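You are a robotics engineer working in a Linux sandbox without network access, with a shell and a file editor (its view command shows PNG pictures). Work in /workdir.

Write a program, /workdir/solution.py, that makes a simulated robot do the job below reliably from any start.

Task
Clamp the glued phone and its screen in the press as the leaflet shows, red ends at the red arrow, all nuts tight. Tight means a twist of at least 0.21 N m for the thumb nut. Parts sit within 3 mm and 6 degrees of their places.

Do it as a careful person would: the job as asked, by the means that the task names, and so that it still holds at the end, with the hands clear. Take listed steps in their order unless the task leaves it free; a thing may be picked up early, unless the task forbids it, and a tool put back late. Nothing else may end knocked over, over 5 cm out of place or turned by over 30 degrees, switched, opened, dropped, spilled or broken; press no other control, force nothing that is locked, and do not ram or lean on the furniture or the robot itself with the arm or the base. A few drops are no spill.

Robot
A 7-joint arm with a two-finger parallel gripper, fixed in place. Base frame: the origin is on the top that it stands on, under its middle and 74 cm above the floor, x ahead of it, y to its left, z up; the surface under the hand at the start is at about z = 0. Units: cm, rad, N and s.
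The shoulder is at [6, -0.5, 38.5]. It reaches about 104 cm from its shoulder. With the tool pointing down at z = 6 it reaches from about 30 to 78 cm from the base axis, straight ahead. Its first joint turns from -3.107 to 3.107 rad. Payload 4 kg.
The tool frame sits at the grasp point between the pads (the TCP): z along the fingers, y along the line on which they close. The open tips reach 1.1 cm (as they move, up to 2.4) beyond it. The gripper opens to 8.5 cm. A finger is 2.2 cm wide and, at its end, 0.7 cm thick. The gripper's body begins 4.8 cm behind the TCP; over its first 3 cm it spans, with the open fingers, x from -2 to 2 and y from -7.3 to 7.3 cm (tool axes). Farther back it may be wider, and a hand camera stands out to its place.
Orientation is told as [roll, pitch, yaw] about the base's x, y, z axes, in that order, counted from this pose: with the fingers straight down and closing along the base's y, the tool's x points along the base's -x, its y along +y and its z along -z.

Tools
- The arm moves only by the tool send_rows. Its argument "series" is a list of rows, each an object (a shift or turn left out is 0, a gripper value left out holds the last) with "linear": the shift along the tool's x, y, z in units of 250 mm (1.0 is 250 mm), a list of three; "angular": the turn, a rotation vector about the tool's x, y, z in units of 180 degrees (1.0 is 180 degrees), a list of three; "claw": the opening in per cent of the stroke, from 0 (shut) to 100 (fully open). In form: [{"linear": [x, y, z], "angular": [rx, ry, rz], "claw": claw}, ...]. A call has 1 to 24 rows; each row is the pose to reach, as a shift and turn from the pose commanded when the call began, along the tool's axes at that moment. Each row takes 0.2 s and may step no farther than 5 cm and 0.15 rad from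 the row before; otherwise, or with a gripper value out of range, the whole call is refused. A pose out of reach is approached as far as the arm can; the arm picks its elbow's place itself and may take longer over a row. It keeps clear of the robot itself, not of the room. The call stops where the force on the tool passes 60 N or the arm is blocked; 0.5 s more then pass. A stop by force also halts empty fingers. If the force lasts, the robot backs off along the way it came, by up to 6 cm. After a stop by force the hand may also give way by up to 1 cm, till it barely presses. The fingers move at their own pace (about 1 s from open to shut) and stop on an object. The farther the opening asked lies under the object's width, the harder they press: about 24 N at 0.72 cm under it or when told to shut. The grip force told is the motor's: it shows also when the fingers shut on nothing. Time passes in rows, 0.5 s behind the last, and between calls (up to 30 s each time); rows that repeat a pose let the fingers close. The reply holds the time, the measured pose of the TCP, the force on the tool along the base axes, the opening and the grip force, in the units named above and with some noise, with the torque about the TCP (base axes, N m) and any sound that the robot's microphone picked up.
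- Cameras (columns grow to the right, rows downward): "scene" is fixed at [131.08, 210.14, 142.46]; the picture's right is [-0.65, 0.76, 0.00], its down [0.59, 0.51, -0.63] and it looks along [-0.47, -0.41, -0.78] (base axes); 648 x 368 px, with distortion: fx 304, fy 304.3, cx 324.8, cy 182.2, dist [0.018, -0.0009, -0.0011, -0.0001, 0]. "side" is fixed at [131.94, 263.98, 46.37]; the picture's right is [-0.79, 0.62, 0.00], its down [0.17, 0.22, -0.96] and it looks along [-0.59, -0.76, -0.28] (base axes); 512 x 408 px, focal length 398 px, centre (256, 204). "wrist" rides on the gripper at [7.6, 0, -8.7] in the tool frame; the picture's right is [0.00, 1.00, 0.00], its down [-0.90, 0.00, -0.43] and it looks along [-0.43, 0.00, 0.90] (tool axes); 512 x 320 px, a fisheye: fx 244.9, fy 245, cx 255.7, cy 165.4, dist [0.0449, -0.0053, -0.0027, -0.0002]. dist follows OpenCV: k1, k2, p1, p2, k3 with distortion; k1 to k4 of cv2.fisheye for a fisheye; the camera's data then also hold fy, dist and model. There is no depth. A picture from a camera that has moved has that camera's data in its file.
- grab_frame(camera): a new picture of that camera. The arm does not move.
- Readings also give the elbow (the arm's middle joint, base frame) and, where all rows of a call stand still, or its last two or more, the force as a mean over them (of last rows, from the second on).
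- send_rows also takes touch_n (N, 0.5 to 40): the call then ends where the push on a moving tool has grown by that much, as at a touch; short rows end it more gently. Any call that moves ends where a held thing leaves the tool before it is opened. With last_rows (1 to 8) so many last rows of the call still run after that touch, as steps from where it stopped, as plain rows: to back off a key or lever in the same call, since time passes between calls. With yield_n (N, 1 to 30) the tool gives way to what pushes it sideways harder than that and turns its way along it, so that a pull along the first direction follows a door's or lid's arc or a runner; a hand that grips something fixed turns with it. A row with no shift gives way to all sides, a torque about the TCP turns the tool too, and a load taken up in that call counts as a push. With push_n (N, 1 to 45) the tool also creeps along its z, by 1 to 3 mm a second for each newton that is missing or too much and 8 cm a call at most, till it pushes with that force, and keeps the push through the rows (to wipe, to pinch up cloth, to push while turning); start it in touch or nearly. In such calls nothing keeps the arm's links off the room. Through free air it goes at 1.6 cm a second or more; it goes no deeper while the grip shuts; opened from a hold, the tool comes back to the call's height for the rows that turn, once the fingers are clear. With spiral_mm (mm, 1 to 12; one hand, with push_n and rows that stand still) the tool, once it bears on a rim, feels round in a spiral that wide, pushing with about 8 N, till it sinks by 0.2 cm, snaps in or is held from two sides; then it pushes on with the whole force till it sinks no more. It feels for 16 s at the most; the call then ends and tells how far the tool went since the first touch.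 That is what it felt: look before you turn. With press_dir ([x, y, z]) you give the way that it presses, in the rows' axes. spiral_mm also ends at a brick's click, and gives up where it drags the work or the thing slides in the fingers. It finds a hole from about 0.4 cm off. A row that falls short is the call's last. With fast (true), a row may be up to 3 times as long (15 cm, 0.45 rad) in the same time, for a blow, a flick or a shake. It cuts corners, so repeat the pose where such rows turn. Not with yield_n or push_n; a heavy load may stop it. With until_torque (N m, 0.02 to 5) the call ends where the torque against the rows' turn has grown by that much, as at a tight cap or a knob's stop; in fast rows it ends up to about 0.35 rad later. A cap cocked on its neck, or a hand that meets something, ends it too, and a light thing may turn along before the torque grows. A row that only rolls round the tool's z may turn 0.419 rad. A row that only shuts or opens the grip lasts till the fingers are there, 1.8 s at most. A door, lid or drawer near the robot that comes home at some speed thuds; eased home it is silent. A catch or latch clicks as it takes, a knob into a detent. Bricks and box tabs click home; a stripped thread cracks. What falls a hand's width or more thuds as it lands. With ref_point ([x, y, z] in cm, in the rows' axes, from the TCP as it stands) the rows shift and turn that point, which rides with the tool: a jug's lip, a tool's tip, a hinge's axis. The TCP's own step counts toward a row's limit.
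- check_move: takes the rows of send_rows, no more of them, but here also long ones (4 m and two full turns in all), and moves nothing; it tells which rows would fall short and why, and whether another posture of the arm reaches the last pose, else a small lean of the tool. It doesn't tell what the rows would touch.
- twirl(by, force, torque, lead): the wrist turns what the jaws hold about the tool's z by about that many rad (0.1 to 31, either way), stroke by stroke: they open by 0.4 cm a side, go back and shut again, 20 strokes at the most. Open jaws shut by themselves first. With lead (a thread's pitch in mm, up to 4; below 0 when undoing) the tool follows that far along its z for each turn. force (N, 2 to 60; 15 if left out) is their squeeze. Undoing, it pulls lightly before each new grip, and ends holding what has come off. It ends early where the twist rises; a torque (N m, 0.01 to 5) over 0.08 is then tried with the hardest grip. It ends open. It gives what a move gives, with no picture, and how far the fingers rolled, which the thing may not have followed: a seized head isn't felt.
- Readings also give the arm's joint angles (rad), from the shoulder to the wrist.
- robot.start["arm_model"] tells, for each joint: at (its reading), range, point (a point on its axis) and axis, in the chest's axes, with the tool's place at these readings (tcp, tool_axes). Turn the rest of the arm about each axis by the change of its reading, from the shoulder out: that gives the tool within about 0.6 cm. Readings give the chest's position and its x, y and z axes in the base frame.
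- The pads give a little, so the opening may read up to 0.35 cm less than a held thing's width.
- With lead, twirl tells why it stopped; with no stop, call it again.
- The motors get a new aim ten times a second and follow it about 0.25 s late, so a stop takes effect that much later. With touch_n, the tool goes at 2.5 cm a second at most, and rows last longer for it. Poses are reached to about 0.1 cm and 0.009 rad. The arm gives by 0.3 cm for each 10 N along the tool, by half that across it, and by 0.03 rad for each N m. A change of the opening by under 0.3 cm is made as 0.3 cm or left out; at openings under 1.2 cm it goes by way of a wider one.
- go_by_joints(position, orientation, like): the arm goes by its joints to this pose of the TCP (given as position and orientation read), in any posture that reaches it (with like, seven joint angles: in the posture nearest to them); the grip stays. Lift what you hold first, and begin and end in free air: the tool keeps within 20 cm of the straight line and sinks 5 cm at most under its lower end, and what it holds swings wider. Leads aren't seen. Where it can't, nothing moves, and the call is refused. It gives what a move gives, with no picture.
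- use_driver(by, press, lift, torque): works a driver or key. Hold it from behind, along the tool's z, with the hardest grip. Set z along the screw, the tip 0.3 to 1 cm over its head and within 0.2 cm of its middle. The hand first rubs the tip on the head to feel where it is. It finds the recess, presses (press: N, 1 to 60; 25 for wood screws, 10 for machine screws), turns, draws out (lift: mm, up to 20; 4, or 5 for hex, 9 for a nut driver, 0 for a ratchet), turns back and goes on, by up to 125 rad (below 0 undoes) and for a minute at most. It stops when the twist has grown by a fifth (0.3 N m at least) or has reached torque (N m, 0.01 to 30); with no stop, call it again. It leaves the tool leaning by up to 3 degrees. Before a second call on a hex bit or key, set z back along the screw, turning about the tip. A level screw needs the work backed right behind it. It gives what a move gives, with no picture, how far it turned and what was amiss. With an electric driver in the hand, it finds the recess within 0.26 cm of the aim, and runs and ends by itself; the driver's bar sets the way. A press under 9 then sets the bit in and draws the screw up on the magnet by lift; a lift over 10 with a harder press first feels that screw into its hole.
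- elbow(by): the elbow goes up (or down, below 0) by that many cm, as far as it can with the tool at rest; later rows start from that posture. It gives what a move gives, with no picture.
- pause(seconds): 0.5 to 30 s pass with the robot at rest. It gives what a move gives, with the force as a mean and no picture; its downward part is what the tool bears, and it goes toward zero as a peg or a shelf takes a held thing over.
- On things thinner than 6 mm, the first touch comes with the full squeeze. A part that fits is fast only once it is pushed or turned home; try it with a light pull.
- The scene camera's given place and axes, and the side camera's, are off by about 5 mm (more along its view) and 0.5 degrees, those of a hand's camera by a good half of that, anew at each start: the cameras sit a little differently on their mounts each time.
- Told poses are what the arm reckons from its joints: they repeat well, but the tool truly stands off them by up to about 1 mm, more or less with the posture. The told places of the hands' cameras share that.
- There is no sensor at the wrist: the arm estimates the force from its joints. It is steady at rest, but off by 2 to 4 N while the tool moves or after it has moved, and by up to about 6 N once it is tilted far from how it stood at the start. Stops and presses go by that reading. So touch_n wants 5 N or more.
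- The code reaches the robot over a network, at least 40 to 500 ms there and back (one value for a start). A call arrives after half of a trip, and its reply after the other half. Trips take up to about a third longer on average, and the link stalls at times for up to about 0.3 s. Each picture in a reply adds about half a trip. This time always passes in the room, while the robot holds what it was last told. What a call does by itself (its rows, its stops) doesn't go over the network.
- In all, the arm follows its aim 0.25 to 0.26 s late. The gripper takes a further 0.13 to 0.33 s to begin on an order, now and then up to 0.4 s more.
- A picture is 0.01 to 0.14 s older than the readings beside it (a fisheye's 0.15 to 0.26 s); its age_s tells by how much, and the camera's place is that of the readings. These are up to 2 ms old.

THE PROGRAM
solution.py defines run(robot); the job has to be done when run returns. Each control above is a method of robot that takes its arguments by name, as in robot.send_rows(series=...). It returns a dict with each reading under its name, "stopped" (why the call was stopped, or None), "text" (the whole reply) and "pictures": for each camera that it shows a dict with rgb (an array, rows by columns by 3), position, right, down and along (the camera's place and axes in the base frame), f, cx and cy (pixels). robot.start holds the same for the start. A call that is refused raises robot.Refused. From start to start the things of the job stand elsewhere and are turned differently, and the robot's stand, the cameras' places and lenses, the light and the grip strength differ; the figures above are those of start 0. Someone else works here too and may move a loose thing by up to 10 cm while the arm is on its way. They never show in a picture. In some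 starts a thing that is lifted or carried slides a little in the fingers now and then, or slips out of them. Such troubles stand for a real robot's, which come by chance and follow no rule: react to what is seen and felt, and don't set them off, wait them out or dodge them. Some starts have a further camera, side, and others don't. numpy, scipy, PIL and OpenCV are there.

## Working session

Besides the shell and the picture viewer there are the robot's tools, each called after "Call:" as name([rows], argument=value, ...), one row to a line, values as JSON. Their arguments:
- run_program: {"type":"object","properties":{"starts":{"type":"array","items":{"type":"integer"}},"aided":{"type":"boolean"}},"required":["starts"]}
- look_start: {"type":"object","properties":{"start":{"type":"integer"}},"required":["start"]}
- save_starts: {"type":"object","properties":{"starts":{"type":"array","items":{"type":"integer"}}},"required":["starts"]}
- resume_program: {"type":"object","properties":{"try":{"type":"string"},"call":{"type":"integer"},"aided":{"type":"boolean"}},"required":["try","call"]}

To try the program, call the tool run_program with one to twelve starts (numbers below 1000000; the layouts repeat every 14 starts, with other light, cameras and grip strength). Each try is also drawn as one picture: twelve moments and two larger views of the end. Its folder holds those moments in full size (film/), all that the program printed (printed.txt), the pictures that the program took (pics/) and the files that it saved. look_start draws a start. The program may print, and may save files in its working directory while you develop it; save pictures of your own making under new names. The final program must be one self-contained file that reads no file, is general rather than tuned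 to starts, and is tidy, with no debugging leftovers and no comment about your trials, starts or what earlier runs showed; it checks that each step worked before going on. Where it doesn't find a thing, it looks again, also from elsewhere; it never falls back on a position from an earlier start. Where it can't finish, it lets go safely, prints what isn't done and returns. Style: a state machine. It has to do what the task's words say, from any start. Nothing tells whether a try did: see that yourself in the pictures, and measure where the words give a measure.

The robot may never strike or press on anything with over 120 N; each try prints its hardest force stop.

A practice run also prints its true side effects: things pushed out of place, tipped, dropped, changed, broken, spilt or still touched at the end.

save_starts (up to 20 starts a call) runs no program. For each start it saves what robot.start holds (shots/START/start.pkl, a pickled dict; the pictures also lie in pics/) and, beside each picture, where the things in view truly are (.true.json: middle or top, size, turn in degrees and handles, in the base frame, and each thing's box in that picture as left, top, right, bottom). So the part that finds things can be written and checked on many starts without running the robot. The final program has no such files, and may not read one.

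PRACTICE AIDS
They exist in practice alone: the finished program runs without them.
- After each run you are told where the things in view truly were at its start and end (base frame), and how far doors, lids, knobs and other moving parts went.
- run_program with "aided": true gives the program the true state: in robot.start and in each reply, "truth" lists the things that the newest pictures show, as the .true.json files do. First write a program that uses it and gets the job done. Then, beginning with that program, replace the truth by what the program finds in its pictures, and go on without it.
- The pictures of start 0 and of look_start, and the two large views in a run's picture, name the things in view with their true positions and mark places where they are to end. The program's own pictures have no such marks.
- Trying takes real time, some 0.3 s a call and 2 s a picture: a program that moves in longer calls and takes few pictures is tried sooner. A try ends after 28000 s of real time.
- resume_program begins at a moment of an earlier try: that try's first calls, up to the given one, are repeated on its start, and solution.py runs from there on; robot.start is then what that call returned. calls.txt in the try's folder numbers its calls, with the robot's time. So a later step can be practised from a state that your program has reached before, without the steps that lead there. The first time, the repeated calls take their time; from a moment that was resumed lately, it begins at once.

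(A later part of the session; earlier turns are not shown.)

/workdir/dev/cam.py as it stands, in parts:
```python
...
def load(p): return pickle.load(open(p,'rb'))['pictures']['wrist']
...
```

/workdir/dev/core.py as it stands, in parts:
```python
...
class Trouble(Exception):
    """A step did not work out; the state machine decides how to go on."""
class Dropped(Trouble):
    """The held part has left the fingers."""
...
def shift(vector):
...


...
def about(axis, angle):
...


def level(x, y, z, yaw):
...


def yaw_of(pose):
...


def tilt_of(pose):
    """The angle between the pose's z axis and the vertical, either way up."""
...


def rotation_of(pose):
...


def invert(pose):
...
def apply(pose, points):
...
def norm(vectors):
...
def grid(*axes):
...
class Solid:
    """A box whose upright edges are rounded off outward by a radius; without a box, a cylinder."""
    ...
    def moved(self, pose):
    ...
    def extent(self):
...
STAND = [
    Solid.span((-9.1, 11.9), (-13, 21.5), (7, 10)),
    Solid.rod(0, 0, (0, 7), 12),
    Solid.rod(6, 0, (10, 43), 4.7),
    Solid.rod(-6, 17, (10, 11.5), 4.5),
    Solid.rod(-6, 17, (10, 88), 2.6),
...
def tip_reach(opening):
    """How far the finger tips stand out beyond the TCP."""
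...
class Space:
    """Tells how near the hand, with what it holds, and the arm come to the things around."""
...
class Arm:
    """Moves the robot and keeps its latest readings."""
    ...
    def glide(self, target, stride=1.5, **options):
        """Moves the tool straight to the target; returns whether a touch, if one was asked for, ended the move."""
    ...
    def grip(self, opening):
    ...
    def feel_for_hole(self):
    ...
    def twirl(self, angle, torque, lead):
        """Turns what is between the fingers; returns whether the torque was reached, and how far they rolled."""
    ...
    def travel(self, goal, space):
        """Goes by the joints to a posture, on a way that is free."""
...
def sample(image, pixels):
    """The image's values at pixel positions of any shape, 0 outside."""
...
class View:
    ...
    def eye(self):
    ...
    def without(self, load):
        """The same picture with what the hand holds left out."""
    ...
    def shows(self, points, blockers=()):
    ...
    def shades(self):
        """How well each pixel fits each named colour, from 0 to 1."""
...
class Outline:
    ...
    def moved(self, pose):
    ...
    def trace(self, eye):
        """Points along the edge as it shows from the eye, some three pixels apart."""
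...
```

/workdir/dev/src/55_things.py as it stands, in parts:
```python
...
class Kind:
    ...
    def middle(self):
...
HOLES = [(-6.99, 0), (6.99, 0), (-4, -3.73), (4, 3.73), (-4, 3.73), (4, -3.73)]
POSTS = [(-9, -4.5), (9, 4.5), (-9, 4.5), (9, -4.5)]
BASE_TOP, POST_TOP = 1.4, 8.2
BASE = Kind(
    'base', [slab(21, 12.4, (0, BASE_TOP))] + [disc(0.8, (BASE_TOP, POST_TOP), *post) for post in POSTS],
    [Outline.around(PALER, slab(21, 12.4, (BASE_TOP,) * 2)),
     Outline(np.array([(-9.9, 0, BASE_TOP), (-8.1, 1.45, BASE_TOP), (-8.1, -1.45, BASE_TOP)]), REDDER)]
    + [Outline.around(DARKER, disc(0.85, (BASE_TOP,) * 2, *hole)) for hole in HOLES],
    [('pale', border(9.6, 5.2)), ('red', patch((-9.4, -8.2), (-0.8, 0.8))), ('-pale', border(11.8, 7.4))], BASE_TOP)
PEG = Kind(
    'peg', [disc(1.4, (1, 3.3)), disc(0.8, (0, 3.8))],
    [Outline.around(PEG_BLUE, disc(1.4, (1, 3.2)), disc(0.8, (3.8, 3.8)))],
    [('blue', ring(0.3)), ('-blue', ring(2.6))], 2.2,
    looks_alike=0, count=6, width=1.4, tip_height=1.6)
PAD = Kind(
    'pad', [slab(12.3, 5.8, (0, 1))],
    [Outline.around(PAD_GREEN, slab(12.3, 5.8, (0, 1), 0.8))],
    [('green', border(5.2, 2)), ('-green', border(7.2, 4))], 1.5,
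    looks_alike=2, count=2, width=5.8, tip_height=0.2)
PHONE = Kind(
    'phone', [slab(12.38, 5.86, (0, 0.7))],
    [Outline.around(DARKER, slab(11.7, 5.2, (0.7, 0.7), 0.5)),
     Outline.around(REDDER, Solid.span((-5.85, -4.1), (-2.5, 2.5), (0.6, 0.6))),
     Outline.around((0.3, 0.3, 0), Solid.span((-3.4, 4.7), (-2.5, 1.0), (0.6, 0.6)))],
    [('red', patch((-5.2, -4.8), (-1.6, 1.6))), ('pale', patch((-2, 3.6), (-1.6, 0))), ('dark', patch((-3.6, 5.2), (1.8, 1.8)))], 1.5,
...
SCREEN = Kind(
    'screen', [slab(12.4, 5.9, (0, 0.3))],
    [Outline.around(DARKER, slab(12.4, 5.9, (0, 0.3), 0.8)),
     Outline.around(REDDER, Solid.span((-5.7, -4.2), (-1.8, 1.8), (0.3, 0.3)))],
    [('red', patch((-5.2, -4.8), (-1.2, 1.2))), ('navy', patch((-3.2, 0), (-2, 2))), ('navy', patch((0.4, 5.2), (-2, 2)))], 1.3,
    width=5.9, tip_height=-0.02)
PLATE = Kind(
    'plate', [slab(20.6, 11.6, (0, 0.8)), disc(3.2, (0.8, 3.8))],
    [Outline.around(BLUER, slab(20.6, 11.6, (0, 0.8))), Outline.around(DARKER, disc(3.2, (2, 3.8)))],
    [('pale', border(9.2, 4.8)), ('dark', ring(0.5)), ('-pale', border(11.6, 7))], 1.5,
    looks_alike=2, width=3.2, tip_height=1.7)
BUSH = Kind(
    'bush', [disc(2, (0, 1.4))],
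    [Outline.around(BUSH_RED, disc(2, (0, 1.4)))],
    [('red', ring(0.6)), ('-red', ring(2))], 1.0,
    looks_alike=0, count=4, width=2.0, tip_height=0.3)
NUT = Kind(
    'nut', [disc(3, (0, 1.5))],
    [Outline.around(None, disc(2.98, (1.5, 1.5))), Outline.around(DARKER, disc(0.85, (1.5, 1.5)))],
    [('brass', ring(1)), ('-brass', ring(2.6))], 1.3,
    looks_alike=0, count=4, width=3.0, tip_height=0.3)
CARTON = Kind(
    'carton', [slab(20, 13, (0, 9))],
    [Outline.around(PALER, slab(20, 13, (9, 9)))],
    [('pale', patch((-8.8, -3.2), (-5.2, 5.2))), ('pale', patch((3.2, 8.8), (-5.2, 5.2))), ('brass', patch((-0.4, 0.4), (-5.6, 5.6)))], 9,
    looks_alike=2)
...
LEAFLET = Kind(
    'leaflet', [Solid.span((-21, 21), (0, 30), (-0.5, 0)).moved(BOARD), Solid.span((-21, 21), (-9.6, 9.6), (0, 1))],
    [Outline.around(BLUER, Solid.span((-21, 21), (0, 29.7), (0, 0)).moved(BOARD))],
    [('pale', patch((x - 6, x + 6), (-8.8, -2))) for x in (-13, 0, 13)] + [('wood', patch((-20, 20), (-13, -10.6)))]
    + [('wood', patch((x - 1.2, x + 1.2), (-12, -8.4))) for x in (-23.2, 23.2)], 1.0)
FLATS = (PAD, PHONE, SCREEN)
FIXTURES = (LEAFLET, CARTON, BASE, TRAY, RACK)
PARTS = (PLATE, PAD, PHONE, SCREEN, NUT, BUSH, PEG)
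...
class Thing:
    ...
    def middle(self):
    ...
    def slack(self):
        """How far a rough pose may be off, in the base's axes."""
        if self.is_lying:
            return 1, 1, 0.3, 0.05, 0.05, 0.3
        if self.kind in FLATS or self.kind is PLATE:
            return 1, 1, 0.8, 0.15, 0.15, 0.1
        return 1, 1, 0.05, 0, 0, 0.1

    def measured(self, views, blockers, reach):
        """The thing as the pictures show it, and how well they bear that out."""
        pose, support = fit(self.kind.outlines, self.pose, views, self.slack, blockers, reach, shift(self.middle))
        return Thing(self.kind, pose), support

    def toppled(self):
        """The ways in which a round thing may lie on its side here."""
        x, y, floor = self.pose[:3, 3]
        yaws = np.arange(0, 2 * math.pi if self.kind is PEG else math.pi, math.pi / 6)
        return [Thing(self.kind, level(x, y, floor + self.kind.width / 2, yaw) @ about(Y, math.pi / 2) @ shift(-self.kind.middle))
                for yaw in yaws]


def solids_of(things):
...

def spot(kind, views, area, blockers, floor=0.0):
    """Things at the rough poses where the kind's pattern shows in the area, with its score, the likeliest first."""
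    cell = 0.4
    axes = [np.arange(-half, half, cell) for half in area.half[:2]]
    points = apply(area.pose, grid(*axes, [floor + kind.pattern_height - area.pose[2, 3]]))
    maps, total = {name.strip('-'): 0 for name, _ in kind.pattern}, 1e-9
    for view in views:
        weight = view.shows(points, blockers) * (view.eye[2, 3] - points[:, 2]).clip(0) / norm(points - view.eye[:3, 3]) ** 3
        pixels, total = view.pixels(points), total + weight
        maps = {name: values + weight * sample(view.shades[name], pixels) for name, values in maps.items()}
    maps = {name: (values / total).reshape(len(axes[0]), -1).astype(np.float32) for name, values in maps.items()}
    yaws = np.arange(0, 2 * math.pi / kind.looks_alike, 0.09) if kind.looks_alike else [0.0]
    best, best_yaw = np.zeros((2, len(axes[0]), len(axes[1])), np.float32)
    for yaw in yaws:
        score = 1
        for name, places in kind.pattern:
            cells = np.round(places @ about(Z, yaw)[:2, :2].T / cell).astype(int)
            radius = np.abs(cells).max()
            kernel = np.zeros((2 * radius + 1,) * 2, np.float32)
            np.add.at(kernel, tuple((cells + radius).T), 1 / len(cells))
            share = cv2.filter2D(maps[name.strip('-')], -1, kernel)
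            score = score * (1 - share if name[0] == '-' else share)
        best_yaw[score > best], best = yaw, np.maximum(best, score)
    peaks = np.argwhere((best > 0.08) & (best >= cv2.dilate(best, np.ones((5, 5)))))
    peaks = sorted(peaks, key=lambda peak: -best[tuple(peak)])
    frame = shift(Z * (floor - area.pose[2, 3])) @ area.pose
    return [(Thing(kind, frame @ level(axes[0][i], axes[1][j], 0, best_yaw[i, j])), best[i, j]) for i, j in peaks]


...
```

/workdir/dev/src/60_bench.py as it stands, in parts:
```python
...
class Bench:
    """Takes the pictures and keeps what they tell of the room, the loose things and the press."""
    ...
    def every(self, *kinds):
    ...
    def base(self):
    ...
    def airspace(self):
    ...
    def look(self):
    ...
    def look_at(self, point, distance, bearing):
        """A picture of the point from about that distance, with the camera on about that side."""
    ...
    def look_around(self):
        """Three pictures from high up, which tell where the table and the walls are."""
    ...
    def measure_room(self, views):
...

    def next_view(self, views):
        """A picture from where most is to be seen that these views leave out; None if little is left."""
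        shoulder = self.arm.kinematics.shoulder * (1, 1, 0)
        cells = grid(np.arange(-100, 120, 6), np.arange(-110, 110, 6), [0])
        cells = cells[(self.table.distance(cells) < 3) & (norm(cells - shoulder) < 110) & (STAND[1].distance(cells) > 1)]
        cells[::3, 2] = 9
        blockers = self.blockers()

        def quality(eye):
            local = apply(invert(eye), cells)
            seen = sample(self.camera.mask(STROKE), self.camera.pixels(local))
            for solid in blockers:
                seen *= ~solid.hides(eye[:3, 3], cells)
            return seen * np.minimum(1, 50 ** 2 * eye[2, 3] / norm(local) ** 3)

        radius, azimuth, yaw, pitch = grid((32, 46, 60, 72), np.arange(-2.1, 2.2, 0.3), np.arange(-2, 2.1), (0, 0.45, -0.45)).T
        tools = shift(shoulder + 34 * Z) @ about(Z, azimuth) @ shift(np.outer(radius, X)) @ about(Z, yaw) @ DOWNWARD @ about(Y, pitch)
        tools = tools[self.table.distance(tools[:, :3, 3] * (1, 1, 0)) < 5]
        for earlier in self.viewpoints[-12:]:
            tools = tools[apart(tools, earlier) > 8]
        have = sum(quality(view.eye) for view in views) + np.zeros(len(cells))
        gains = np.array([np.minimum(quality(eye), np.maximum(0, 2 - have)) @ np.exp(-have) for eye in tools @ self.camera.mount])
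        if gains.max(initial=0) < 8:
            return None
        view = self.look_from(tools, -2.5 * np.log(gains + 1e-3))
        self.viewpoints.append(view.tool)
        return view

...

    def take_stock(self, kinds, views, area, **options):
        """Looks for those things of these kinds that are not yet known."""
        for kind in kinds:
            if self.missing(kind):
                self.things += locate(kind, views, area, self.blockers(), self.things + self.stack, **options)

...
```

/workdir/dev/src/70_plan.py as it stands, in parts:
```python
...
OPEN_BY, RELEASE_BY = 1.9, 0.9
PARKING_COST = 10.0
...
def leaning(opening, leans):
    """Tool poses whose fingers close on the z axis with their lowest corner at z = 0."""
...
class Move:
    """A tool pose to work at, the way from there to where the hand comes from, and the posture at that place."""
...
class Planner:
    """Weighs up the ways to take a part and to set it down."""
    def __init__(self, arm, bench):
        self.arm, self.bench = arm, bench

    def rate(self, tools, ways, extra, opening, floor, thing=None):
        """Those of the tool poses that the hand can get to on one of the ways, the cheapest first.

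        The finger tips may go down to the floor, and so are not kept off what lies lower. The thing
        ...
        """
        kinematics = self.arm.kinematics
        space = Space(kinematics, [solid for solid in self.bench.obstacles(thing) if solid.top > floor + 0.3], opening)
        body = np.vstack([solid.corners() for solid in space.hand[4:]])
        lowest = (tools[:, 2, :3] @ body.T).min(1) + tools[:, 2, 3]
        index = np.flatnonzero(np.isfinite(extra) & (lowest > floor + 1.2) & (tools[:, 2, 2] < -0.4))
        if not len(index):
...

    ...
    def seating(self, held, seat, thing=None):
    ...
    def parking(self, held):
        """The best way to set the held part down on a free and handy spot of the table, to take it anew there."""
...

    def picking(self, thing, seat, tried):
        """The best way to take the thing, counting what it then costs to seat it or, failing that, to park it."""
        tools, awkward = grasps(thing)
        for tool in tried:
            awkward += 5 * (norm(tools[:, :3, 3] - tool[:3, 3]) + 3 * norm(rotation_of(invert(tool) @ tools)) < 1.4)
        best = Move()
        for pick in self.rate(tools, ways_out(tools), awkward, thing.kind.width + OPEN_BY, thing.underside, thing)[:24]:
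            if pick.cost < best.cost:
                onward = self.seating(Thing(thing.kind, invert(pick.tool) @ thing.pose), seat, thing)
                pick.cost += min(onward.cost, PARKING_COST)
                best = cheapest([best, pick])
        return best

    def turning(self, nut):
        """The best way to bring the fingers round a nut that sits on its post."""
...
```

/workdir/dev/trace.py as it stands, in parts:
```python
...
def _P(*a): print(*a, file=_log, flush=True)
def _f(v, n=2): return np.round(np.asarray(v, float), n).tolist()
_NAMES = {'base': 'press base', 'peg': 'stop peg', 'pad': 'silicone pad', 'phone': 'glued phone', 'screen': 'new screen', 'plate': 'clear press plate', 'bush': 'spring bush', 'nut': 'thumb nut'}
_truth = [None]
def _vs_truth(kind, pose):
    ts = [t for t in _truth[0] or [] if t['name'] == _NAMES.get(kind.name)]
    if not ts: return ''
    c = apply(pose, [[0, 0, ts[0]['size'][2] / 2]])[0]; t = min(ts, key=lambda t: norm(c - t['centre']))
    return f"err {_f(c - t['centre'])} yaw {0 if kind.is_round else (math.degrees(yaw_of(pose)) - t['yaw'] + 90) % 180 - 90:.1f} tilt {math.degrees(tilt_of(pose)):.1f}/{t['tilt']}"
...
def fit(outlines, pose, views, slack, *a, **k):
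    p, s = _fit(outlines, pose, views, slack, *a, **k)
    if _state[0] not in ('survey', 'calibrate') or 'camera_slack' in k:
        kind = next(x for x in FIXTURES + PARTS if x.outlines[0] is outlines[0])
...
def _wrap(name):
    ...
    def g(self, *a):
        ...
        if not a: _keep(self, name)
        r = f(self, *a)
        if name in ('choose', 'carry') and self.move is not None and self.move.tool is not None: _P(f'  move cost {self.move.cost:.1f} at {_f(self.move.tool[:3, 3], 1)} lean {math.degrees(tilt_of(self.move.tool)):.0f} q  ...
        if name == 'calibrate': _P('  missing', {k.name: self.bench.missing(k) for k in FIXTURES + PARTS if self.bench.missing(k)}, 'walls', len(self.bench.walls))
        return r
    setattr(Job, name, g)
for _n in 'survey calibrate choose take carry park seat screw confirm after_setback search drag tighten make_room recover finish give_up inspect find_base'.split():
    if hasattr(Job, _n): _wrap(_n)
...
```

View /workdir/tmp/a.png

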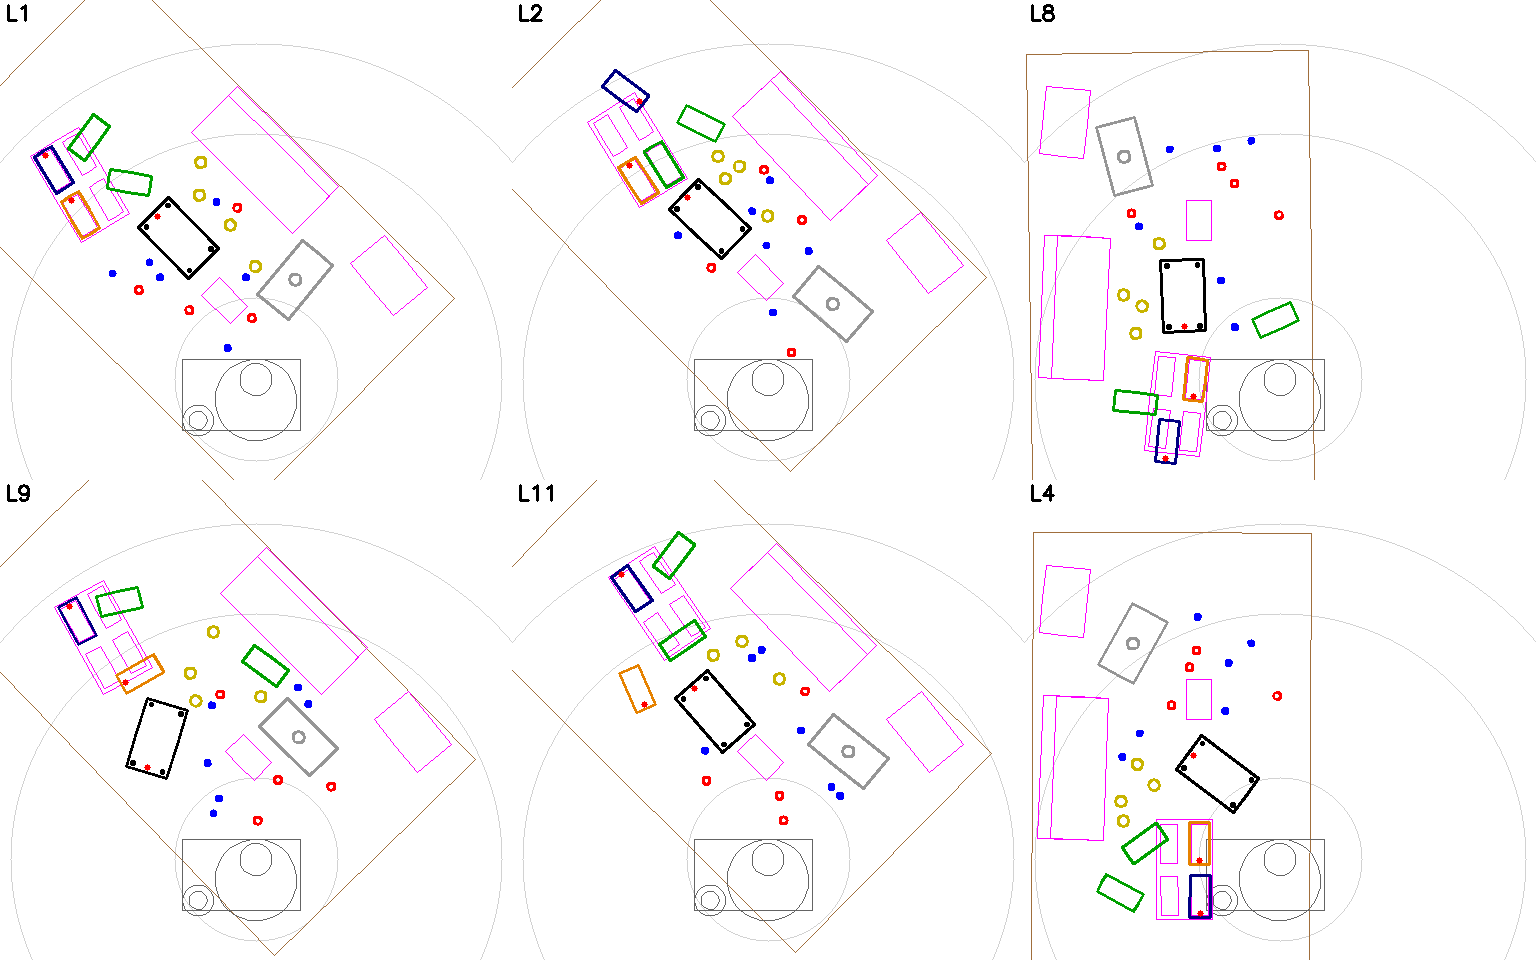

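```bash
cd /workdir && python3 - <<'EOF'
import re
p='dev/src/55_things.py'; s=open(p).read()
s=s.replace("""        return 1, 1, 0.05, 0, 0, 0.1
""","""        return 1, 1, 0.05 if self.underside < 0.3 else 0.3, 0, 0, 0.1
""")
s=s.replace("np.arange(0, 2 * math.pi if self.kind is PEG else math.pi, math.pi / 6)","np.arange(0, math.pi if self.kind is BUSH else 2 * math.pi, math.pi / 6)")
a=s.index('def spot('); 
s=s[:a]+'''def ground(points, things):
    """The height of the broad things that lie at the points, 0 on the bare table."""
    heights = np.zeros(len(points))
    for solid in solids_of(things):
        if solid.extent[:2].min() > 2 and tilt_of(solid.pose) < 0.3:
            column = Solid(level(*solid.pose[:3, 3], yaw_of(solid.pose)), (*solid.half[:2], 100), solid.radius)
            heights = np.maximum(heights, (column.distance(points) < 0) * (solid.pose[2, 3] + solid.half[2]))
    return heights


def spot(kind, views, area, blockers, beneath=()):
    """Things at the rough poses where the kind's pattern shows in the area, with its score, the likeliest first."""
    cell = 0.4
    axes = [np.arange(-half, half, cell) for half in area.half[:2]]
    places = apply(area.pose, grid(*axes, [0])) * (1, 1, 0)
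    places[:, 2] = ground(places, beneath)
    points = places + kind.pattern_height * Z
    maps, total = {name.strip('-'): 0 for name, _ in kind.pattern}, 1e-9
    for view in views:
        rays = view.eye[:3, 3] - points
        weight, pixels = view.shows(points, blockers) * rays[:, 2].clip(0) / norm(rays) ** 3, view.pixels(points)
        maps = {name: values + weight * sample(view.shades[name], pixels) for name, values in maps.items()}
        total += weight
    maps = {name: (values / total).reshape(len(axes[0]), -1).astype(np.float32) for name, values in maps.items()}
    yaws = np.arange(0, 2 * math.pi / kind.looks_alike, 0.09) if kind.looks_alike else [0.0]
    best, best_yaw = np.zeros((2, len(axes[0]), len(axes[1])), np.float32)
    for yaw in yaws:
        score = 1
        for name, marks in kind.pattern:
            cells = np.round(marks @ about(Z, yaw)[:2, :2].T / cell).astype(int)
            radius = np.abs(cells).max()
            kernel = np.zeros((2 * radius + 1,) * 2, np.float32)
            np.add.at(kernel, tuple((cells + radius).T), 1 / len(cells))
            share = cv2.filter2D(maps[name.strip('-')], -1, kernel)
            score = score * (1 - share if name[0] == '-' else share)
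        best_yaw[score > best], best = yaw, np.maximum(best, score)
    peaks = np.flatnonzero((best > 0.08) & (best >= cv2.dilate(best, np.ones((5, 5)))))
    return [(Thing(kind, level(*places[peak], yaw_of(area.pose) + best_yaw.flat[peak])), best.flat[peak])
            for peak in sorted(peaks, key=lambda peak: -best.flat[peak])]


def locate(kind, views, area, blockers, others, fallen=False):
    """The things of a kind that the pictures show in the area, apart from the others, the surest first.

    Fallen things may lie on their side and on top of the others.
    """
    def is_other(rough):
        if not fallen:
            return kind.is_round and ground(rough.middle[None], others)[0] > 0
        return kind.is_round and any(other.has_colour(kind.pattern[0][0], rough.middle) for other in others)

    candidates = []
    roughs = [(rough, score) for rough, score in spot(kind, views, area, blockers, others * fallen) if not is_other(rough)]
    for rough, score in roughs[:2 * kind.count + 3]:
        near = sorted(views, key=lambda view: norm(view.eye[:3, 3] - rough.middle) + 200 * ~view.shows(rough.middle, blockers))[:4]
        thing, support = rough.measured(near, blockers, 0.8 if kind.is_round else 1.5)
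        if kind.is_round and support < 0.9 and fallen:
            lying, other = max((lying.measured(near, blockers, 0.8) for lying in rough.toppled()), key=lambda pair: pair[1])
            if other > support + 0.1:
                thing, support = lying, other
        if support > (0.5 if kind in PARTS else 0.3):
            candidates.append((score * support, thing))
    found = [other for other in others if other.kind is kind]
    known = len(found)
    for _, thing in sorted(candidates, key=lambda pair: -pair[0]):
        if all(norm(thing.middle - other.middle) > max(0.9 * kind.width, 1) for other in found):
            found.append(thing)
    return found[known:]


'''
s=s.replace('''    def measured(self, views, blockers, reach):''','''    def has_colour(self, colour, point):
        """Whether the thing shows that colour at about that point, seen from above."""
        local = apply(invert(self.pose), [point])[0] if not self.is_lying else point - self.middle
        return any(name == colour and norm(marks - local[:2]).min() < 0.9 for name, marks in self.kind.pattern)

    def measured(self, views, blockers, reach):''')
open(p,'w').write(s)

p='dev/src/60_bench.py'; s=open(p).read()
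a=s.index('    def take_stock(')
s=s[:a]+'''    def take_stock(self, kinds, views, area, fallen=False):
        """Looks for those things of these kinds that are not yet known."""
        covered = [part for part in self.stack if part.kind in FLATS][:-1]
        for kind in kinds:
            if self.missing(kind):
                others = self.things + [part for part in self.stack if all((part.pose != low.pose).any() for low in covered)]
                self.things += locate(kind, views, area, self.blockers(), others, fallen)[:self.missing(kind)]

    def missing(self, kind):
        return kind.count - sum(thing.kind is kind for thing in self.things + self.seated + [self.held] * bool(self.held))

    def review(self, views, area):
        """Brings what is known of the area up to date: what is gone is forgotten, and what is missing is looked for."""
        views = [self.past_load(view) for view in views]

        def is_in_view(thing):
            return area.distance(thing.middle) < 0 and any(view.shows(thing.middle + Z, self.blockers()) for view in views)

        if is_in_view(self.base) and not self.follow_press(views):
            self.find_press(views)
        self.things = [thing for thing in self.things
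                       if thing.kind not in PARTS or not is_in_view(thing) or self.follow(thing, views)]
        self.take_stock(PARTS, views, area, fallen=True)

    def follow(self, thing, views):
        """Measures a loose thing anew; returns whether the pictures show it about where it was."""
        seen, support = thing.measured(views, self.blockers() + self.base.solids[1:], 0.9)
        if support > 0.55:
            thing.pose = seen.pose
        return support > 0.55

    def past_load(self, view):
        return view.without([solid.moved(self.held.pose) for solid in self.held.kind.opaque]) if self.held else view

    def measure_press(self, pose, views, reach):
        outlines = BASE.outlines + [outline.moved(part.pose) for part in self.seated for outline in part.kind.outlines
                                    if part.kind not in FLATS]
        solids = BASE.body + [solid.moved(part.pose) for part in self.seated for solid in part.kind.opaque]
        blockers = STAND + solids_of(self.every(LEAFLET, CARTON)) + [solid.moved(pose) for solid in solids]
        return fit(outlines, pose, views, (reach, reach, 0.05, 0, 0, 0.06 * reach), blockers, reach)

    def follow_press(self, views):
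        """Measures the base, with the parts in it, anew; returns whether it is about where it was."""
        pose, support = self.measure_press(self.base.pose, [self.past_load(view) for view in views], 0.5)
        if support > 0.5:
            self.base.pose = pose
        return support > 0.5

    def find_press(self, views):
        """Finds the base again after it has been moved."""
        roughs = spot(BASE, views, self.table, STAND)[:4]
        pose, support = max((self.measure_press(rough.pose, views, 1.5) for rough, _ in roughs),
                            key=lambda pair: pair[1], default=(None, 0))
        if support < 0.5:
            raise Trouble('the base is not to be seen')
        self.base.pose = pose

    def follow_held(self, view):
        """Measures how the part sits in the fingers; returns whether the picture shows it there."""
        kind = self.held.kind
        pads = view.tool @ shift(Z * (tip_reach(view.opening) - 0.5))
        slack = (0.4, 0.02, 0.4, 0.01, 0.1, 0.1 if kind is PLATE else 0.01)
        pose, support = fit(kind.outlines, view.tool @ self.held.pose, [view], slack, reach=0.7, frame=pads)
        if support > 0.5:
            self.held.pose = invert(view.tool) @ pose
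        return support > 0.5


'''
s=s.replace('''    def next_view(self, views):''','''    def look_over(self, views, count):
        """These pictures and more, up to the count, until they cover the table."""
        while len(views) < count and (view := self.next_view(views)):
            views = views + [view]
            if not self.things:
                self.measure_room(views)
        return views

    def next_view(self, views):''')
open(p,'w').write(s)

p='dev/src/70_plan.py'; s=open(p).read()
s=s.replace("""        self.arm, self.bench = arm, bench
""","""        self.arm, self.bench = arm, bench
        self.failed = []  # tool poses at which the work went wrong
""")
s=s.replace("""        kinematics = self.arm.kinematics
        space = Space(""","""        kinematics = self.arm.kinematics
        for tool in self.failed:
            extra = extra + 4 * (norm(tools[:, :3, 3] - tool[:3, 3]) + 3 * norm(rotation_of(invert(tool) @ tools)) < 1.4)
        space = Space(""")
s=s.replace("""def picking(self, thing, seat, tried):""","def picking(self, thing, seat):")
s=s.replace("""        for tool in tried:
            awkward += 5 * (norm(tools[:, :3, 3] - tool[:3, 3]) + 3 * norm(rotation_of(invert(tool) @ tools)) < 1.4)
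""","")
s=s.replace("""                onward = self.seating(Thing(thing.kind, invert(pick.tool) @ thing.pose), seat, thing)
                pick.cost += min(onward.cost, PARKING_COST)
""","""                if seat is not None:
                    onward = self.seating(Thing(thing.kind, invert(pick.tool) @ thing.pose), seat, thing)
                    pick.cost += min(onward.cost, PARKING_COST)
""")
open(p,'w').write(s)
EOF
cat > dev/src/80_job.py <<'EOF'
# ---------------------------------------------------------------------------- the job

THREAD_PITCH = 1.25  # mm
SNUG, TIGHT = 0.1, 0.3  # N m; tight is safely over the 0.21 asked for
NUT_HOME = 6.6  # a nut whose underside is lower than this bears on its bush
PATIENCE = 60  # so many states may pass without a step being done


@dataclass
class Step:
    """A part goes to a seat in the base's frame; from the entry height on, pegs, posts or a hole guide it."""
    kind: Kind
    seat: np.ndarray
    entry: float


def leaflet_steps():
    layers = ((PAD, 1.4), (PHONE, 2.4), (SCREEN, 3.05), (PAD, 3.35))
    return ([Step(PEG, shift([x, y, 0.4]), BASE_TOP) for x, y in HOLES]
            + [Step(kind, shift(Z * height), 4.2) for kind, height in layers]
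            + [Step(PLATE, shift(Z * 4.3), POST_TOP)]
            + [Step(BUSH, shift([x, y, 5.1]), POST_TOP) for x, y in POSTS]
            + [Step(NUT, shift([x, y, 7.5]), POST_TOP) for x, y in POSTS])


class Job:
    """The state machine. Each state is a method that returns the next one, or None at the end."""

    def __init__(self, robot):
        self.arm = Arm(robot)
        self.bench = Bench(self.arm)
        self.planner = Planner(self.arm, self.bench)
        self.steps = leaflet_steps()
        self.views = []  # the pictures of the survey
        self.part = None  # the loose part that is being fetched
        self.move = None  # where the hand works, or is to work next
        self.exit = None  # where the hand has to go back to before it may travel
        self.focus = None  # where to look if something goes wrong
        self.turns = []  # how far each try of a nut has turned it
        self.effort = 0

    def run(self):
        state = self.survey
        while state:
            self.effort += 1
            try:
                state = state() if self.effort < PATIENCE else self.give_up()
            except (Trouble, self.arm.robot.Refused) as trouble:
                state = self.after_setback(trouble)

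    def after_setback(self, trouble):
        print(f'Setback: {trouble}.')
        if isinstance(trouble, Dropped):
            self.bench.held, self.focus = None, self.arm.pose[:3, 3] * (1, 1, 0)
        elif self.move and self.move.tool is not None:
            self.planner.failed.append(self.move.tool)
        self.move = None
        return self.recover

    @property
    def step(self):
        return self.steps[0]

    def step_done(self):
        self.effort, self.planner.failed = 0, []
        return self.choose

    def approach(self):
        """Travels to where the way to the planned work begins."""
        self.focus = self.move.tool[:3, 3] * (1, 1, 0)
        self.arm.travel(self.move.joints, self.bench.airspace())
        self.exit = self.arm.pose[:3, 3]

    def back_out(self):
        if self.exit is not None:
            way, self.exit = self.exit - self.arm.pose[:3, 3], None
            self.arm.glide(shift(way) @ self.arm.pose, 1.0)

    def advance(self, target):
        if self.arm.glide(target, 0.5, touch_n=10):
            raise Trouble('the hand met something on its way')

    def check_hold(self, view):
        held = self.bench.held
        if self.arm.opening < held.kind.width - 0.6:
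            raise Dropped(f'the {held.kind.name} has left the fingers')
        if not self.bench.follow_held(view):
            raise Trouble(f'the {held.kind.name} does not sit in the fingers as it should')

    def check_press(self, view):
        if not self.bench.follow_press([view]):
            raise Trouble('the base is not where it was')

    def let_go(self):
        kind, self.bench.held = self.bench.held.kind, None
        self.arm.grip(kind.width + RELEASE_BY)
        self.back_out()

    # ---- finding things

    def survey(self):
        """Looks the table over from high up, for the room and the large things."""
        arm, bench = self.arm, self.bench
        arm.glide(shift(Z * max(0, 38 - arm.pose[2, 3])) @ arm.pose)
        self.views = bench.look_over(bench.look_around(), 11)
        bench.calibrate(self.views)
        bench.take_stock(FIXTURES, self.views, bench.table)
        return self.calibrate

    def calibrate(self):
        """Measures the base and the camera from close by, and then finds the parts in all the pictures."""
        bench = self.bench
        close = [bench.look_at(bench.base.middle, distance, yaw_of(bench.base.pose) + side * math.pi / 2)
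                 for side, distance in enumerate((30, 20, 22, 20))]
        bench.calibrate(close)
        bench.take_stock(FIXTURES + PARTS, self.views + close, bench.table)
        self.views = []
        return self.search if any(bench.missing(kind) for kind in PARTS) else self.choose

    def search(self):
        """Looks the whole table over again, from other places, for what is missing."""
        bench = self.bench
        self.effort += 10
        views = bench.look_over([], 8)
        if not bench.follow_press(views):
            bench.find_press(views)
        bench.take_stock(FIXTURES, views, bench.table)
        bench.take_stock(PARTS, views, bench.table, fallen=True)
        return self.carry if bench.held else self.choose

    def recover(self):
        """Backs away from where something went wrong."""
        if self.views or not self.bench.every(BASE):
            self.bench.things, self.effort = [], self.effort + 10
            return self.survey
        if self.exit is not None and not self.bench.held and self.part:
            self.arm.grip(max(self.arm.opening, self.part.kind.width + RELEASE_BY))
        self.back_out()
        return self.search if self.focus is None else self.examine

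    def examine(self):
        """Looks closely at the place in question, from three sides."""
        bench, place, self.focus = self.bench, self.focus, None
        bearing = math.atan2(*(place - self.arm.kinematics.shoulder)[1::-1])
        views = [bench.look_at(place, distance, bearing + side) for distance, side in ((26, -1.2), (36, 0), (26, 1.2))]
        bench.review(views, Solid(shift(place), (22, 22, 20)))
        return self.carry if bench.held else self.choose

    # ---- fetching a part

    def choose(self):
        """Picks the part for the next step and a way to take it. What has strayed into the press comes first."""
        bench, shoulder = self.bench, self.arm.kinematics.shoulder
        if not self.steps:
            return self.tighten
        strays = [part for part in bench.every(*PARTS) if ground(part.middle[None], [bench.base])[0] > 0]
        parts = strays or bench.every(self.step.kind)
        if not parts:
            return self.search
        for self.part in sorted(parts, key=lambda part: abs(norm((part.middle - shoulder)[:2]) - 48)):
            self.move = self.planner.picking(self.part, self.step.seat if self.part.kind is self.step.kind else None)
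            if self.move.tool is not None:
                return self.take
        self.focus = self.part.middle * (1, 1, 0)
        raise Trouble(f'there is no way to take the {self.part.kind.name}')

    def take(self):
        """Closes in on the part, measuring it twice on the way, grips it and lifts it."""
        arm, bench, part, move = self.arm, self.bench, self.part, self.move
        planned, grasp = part.middle, invert(part.pose) @ move.tool
        arm.grip(part.kind.width + OPEN_BY)
        self.approach()
        views = []
        for share in (0.4, 0.15):
            views.append(bench.look())
            if not (bench.follow(part, views[-1:]) and bench.follow(part, views)):
                self.move = None
                raise Trouble(f'the {part.kind.name} is not where it was')
            if norm(part.middle - planned) > 1.5:
                self.back_out()
                return self.choose
            self.advance(shift(share * move.way) @ part.pose @ grasp)
        target = part.pose @ grasp
        arm.glide(target, 0.3, touch_n=8)
        if norm(arm.pose[:3, 3] - target[:3, 3]) > 0.35:
            raise Trouble('the fingers met something')
        arm.grip(part.kind.width - 1.0)
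        if abs(arm.opening - part.kind.width + 0.1) > 0.35:
            raise Trouble(f'the fingers missed the {part.kind.name}')
        bench.things.remove(part)
        bench.held = Thing(part.kind, invert(grasp))
        self.back_out()
        return self.carry

    def carry(self):
        """Brings the part over its seat or, if this grip does not allow that, over a free spot."""
        bench = self.bench
        self.check_hold(bench.look())
        self.move, state = Move(), self.seat
        if bench.held.kind is self.step.kind:
            self.move = self.planner.seating(bench.held, self.step.seat)
        if self.move.cost > PARKING_COST:
            self.move, state = self.planner.parking(bench.held), self.park
        if self.move.tool is None:
            raise Trouble(f'there is no place to set the {bench.held.kind.name} down')
        self.approach()
        return state

    def park(self):
        """Sets the part down on the table, to be taken anew from there."""
        arm, bench = self.arm, self.bench
        goal = self.move.tool @ bench.held.pose
        bench.follow_held(bench.look())
        arm.glide(shift(Z) @ goal @ invert(bench.held.pose), 0.5, touch_n=8)
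        arm.glide(shift(-0.1 * Z) @ goal @ invert(bench.held.pose), 0.15, touch_n=6)
        bench.things.append(Thing(bench.held.kind, arm.pose @ bench.held.pose))
        self.let_go()
        return self.choose

    # ---- putting it in the press

    def seat(self):
        """Lowers the part to its seat, measuring it and the base twice on the way."""
        arm, bench, step = self.arm, self.bench, self.step
        goal = invert(bench.base.pose) @ self.move.tool @ bench.held.pose

        def tool_at(height):
            return shift(Z * height) @ bench.base.pose @ goal @ invert(bench.held.pose)

        def is_down():
            return arm.pose[2, 3] - tool_at(0)[2, 3] < 0.3

        entry = step.entry - step.seat[2, 3]
        for clearance in (1.0, 0.5):
            view = bench.look()
            self.check_hold(view)
            self.check_press(view)
            self.advance(tool_at(entry + clearance))
        arm.glide(tool_at(0.05 if step.kind in FLATS else -0.2), 0.15, touch_n=6 if step.kind.is_round else 10)
        if step.kind.is_round and not is_down():
            arm.feel_for_hole()
        self.check_hold(bench.look())
        if not is_down():
            raise Trouble(f'the {step.kind.name} does not go down to its seat')
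        if step.kind is NUT:
            return self.screw
        self.let_go()
        return self.confirm

    def confirm(self):
        """Checks that the part has stayed in its seat."""
        bench, step = self.bench, self.step
        view = bench.look()
        self.check_press(view)
        seen, support = Thing(step.kind, bench.base.pose @ step.seat).measured([view], bench.blockers() + bench.base.solids, 0.4)
        bench.seated.append(Thing(step.kind, step.seat))
        self.steps.pop(0)
        return self.step_done()

    def measure_nut(self, nut):
        """Measures how far down its post the nut is, which is posed in the base's frame."""
        bench, view = self.bench, self.bench.look()
        bench.follow_press([view])
        pose, support = fit(NUT.outlines, bench.base.pose @ nut.pose, [view], (0.05, 0.05, 0.4, 0, 0, 0), reach=0.5)
        if support < 0.5:
            raise Trouble('the nut is not on its post')
        nut.pose = shift(Z * ((invert(bench.base.pose) @ pose)[2, 3] - nut.pose[2, 3])) @ nut.pose

    def round_nut(self, nut):
        """The tool's pose with the fingers round the nut, turned as it is now."""
        place = (self.bench.base.pose @ nut.pose)[:3, 3] + NUT.tip_height * Z
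        return level(*place, yaw_of(self.arm.pose)) @ leaning(NUT.width, np.zeros(1))[0]

    def screw(self):
        """Runs the nut down its post until it is snug."""
        arm, bench = self.arm, self.bench
        nut, bench.held = Thing(NUT, self.step.seat), None
        for _ in range(8):
            snug, rolled = arm.twirl(4 * math.pi, SNUG, THREAD_PITCH)
            self.measure_nut(nut)
            if snug:
                break
            arm.glide(self.round_nut(nut), 0.3)
        self.back_out()
        bench.seated.append(nut)
        self.steps.pop(0)
        return self.step_done()

    def tighten(self):
        """Tightens the nuts crosswise, round after round, until none of them gives any more."""
        arm, bench = self.arm, self.bench
        if len(self.turns) >= 8:
            return self.finish
        nut = bench.seated[len(self.turns) % 4 - 4]
        self.move = self.planner.turning(Thing(NUT, bench.base.pose @ nut.pose))
        if self.move.tool is None:
            raise Trouble('a nut is out of reach')
        arm.grip(NUT.width + 1.2)
        self.approach()
        self.measure_nut(nut)
        self.advance(self.round_nut(nut))
        tight, rolled = arm.twirl(2 * math.pi, TIGHT, THREAD_PITCH)
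        self.back_out()
        if not tight:
            raise Trouble('the nut has not come tight')
        self.turns.append(rolled)
        return self.step_done()

    # ---- the end

    def finish(self):
        self.bench.look_at(self.bench.base.middle, 36, 0.0)
        print('Done: the press is assembled and all four nuts are tight.')

    def give_up(self):
        print('Not done:', ', '.join([step.kind.name for step in self.steps] + ['tightening the nuts']))


def run(robot):
    Job(robot).run()
EOF
sed -i "s/'survey calibrate choose take carry park seat screw confirm after_setback search drag tighten make_room recover finish give_up inspect find_base'/'survey calibrate choose take carry park seat screw confirm after_setback search drag tighten make_room recover finish give_up inspect examine'/" dev/trace.py
python3 - <<'EOF'
p='/workdir/dev/trace.py'; s=open(p).read()
s=s.replace("if _state[0] not in ('survey', 'calibrate') or 'camera_slack' in k:","if _state[0] not in ('survey', 'calibrate', 'search', 'examine') or 'camera_slack' in k and s > 0.5:")
s=s.replace("if name == 'calibrate': _P(","if name in ('examine', 'search'): _P('  things', [(t.kind.name, _f(t.middle, 1), round(math.degrees(tilt_of(t.pose))), _vs_truth(t.kind, t.pose)) for t in self.bench.things if t not in before])\n        if name in ('calibrate', 'examine', 'search'): _P(")
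s=s.replace("        r = f(self, *a)\n","        before = list(self.bench.things); r = f(self, *a)\n")
s=s.replace("c = apply(pose, [[0, 0, ts[0]['size'][2] / 2]])[0]; t =","c = apply(pose, [[0, 0, _H[kind.name] / 2]])[0]; t =")
s=s.replace("_truth = [None]\n","_truth = [None]; _H = dict(base=8.2, peg=3.8, pad=1, phone=.7, screen=.3, plate=3.8, bush=1.4, nut=1.5)\n")
open(p,'w').write(s)
EOF
./res 013_start0 75; ./py -c "import core" ; cat py; grep -h '"size"' -A4 shots/0/pics/*side*.true.json | head -0; python3 - <<'EOF'
import json,glob
seen={}
for f in glob.glob('/workdir/shots/*/pics/*.true.json'):
    for t in json.load(open(f))['things']: seen.setdefault(t['name'],t)
for k,t in seen.items(): print(k,{a:b for a,b in t.items() if a in('size','centre','tilt','yaw')})
EOF
```

```text
#!/bin/sh
PYTHONPATH=/workdir/dev:$PYTHONPATH exec python3 "$@"
press base {'centre': [37.0, 27.0, 4.1], 'size': [21.0, 12.4, 8.2], 'yaw': 0.0, 'tilt': 0}
silicone pad {'centre': [-0.2, 43.4, 1.5], 'size': [12.3, 5.8, 1.0], 'yaw': -128.0, 'tilt': 9}
glued phone {'centre': [20.8, 9.3, 0.4], 'size': [12.4, 5.9, 0.7], 'yaw': 4.0, 'tilt': 0}
new screen {'centre': [-0.2, 30.6, 1.3], 'size': [12.4, 5.9, 0.3], 'yaw': 2.0, 'tilt': 0}
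clear press plate {'centre': [69.8, 43.2, 1.9], 'size': [20.6, 11.6, 3.8], 'yaw': 83.0, 'tilt': 0}
stop peg {'centre': [75.6, 14.3, 1.9], 'size': [1.4, 1.4, 3.8], 'yaw': 89.0, 'tilt': 0}
spring bush {'centre': [54.4, 6.9, 0.7], 'size': [2.0, 2.0, 1.4], 'yaw': -15.0, 'tilt': 0}
thumb nut {'centre': [27.8, 38.6, 0.8], 'size': [3.0, 3.0, 1.5], 'yaw': 27.0, 'tilt': 0}
press leaflet {'centre': [32.8, 60.8, 13.3], 'size': [42.0, 19.3, 26.5], 'yaw': -2.0, 'tilt': 0}
```

Call:
resume_program(try="013_start0", call=75, aided=true)

```text
start 0: the program ran to its end; ended at 958 s after 423 calls; force stops 0; side effects: none; picture: runs/014_start0/film.png
truly, at the start (base frame, cm): press base middle [42.2, 27.0, 4.1], turned 155.0 degrees; silicone pad middle [77.2, 18.4, 0.5], turned -71.0 degrees; glued phone middle [63.9, 40.1, 1.6], turned -144.0 degrees; new screen middle [76.4, 49.1, 1.3], turned -144.0 degrees; silicone pad middle [59.8, 8.4, 0.5], turned -173.0 degrees; clear press plate middle [44.6, -15.0, 1.9], turned -143.0 degrees; stop peg middle [27.4, -3.6, 1.9], turned -179.0 degrees; stop peg middle [58.7, -7.5, 1.9], turned -164.0 degrees; stop peg middle [32.8, 19.2, 1.9], turned -171.0 degrees; stop peg middle [61.5, 21.9, 1.9], turned -136.0 degrees; stop peg middle [73.2, 8.9, 1.9], turned -46.0 degrees; stop peg middle [32.6, -7.8, 1.9], turned 136.0 degrees; spring bush middle [31.5, -24.8, 0.7], turned 8.0 degrees; spring bush middle [28.7, 10.7, 0.7], turned -165.0 degrees; spring bush middle [21.4, -2.2, 0.7], turned 137.0 degrees; spring bush middle [28.8, -15.8, 0.7], turned -162.0 degrees
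truly, at the end (base frame, cm): press base middle [42.2, 27.0, 4.1], turned 155.0 degrees; silicone pad middle [77.2, 18.4, 0.5], turned -71.0 degrees; glued phone middle [42.4, 27.0, 2.8], turned 156.0 degrees; new screen middle [-0.6, -24.6, 0.1], turned 110.0 degrees; silicone pad middle [42.2, 27.1, 1.9], turned 155.0 degrees; clear press plate middle [44.6, -15.0, 1.9], turned -143.0 degrees; spring bush middle [31.5, -24.8, 0.7], turned 8.0 degrees; spring bush middle [21.4, -2.2, 0.7], turned 137.0 degrees; spring bush middle [28.8, -15.8, 0.7], turned -162.0 degrees; pad carton middle [43.5, -46.3, 4.5], turned -141.0 degrees; stop stand middle [36.1, 2.1, 0.8], turned -135.0 degrees
Setback: stopped in row 11: the held thing left the tool; the commanded pose is now the measured one.
Setback: the screen is not where it was.
Setback: the screen does not sit in the fingers as it should.
Setback: the screen does not sit in the fingers as it should.
Setback: the held thing left the tool; the commanded pose is now the measured one.
Setback: there is no way to take the screen.
Setback: there is no way to take the screen.
Setback: there is no way to take the screen.
Setback: there is no way to take the screen.
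Setback: there is no way to take the screen.
Setback: there is no way to take the screen.
Setback: there is no way to take the screen.
Setback: there is no way to take the screen.
Not done: screen, pad, plate, bush, bush, bush, bush, nut, nut, nut, nut, tightening the nuts
```

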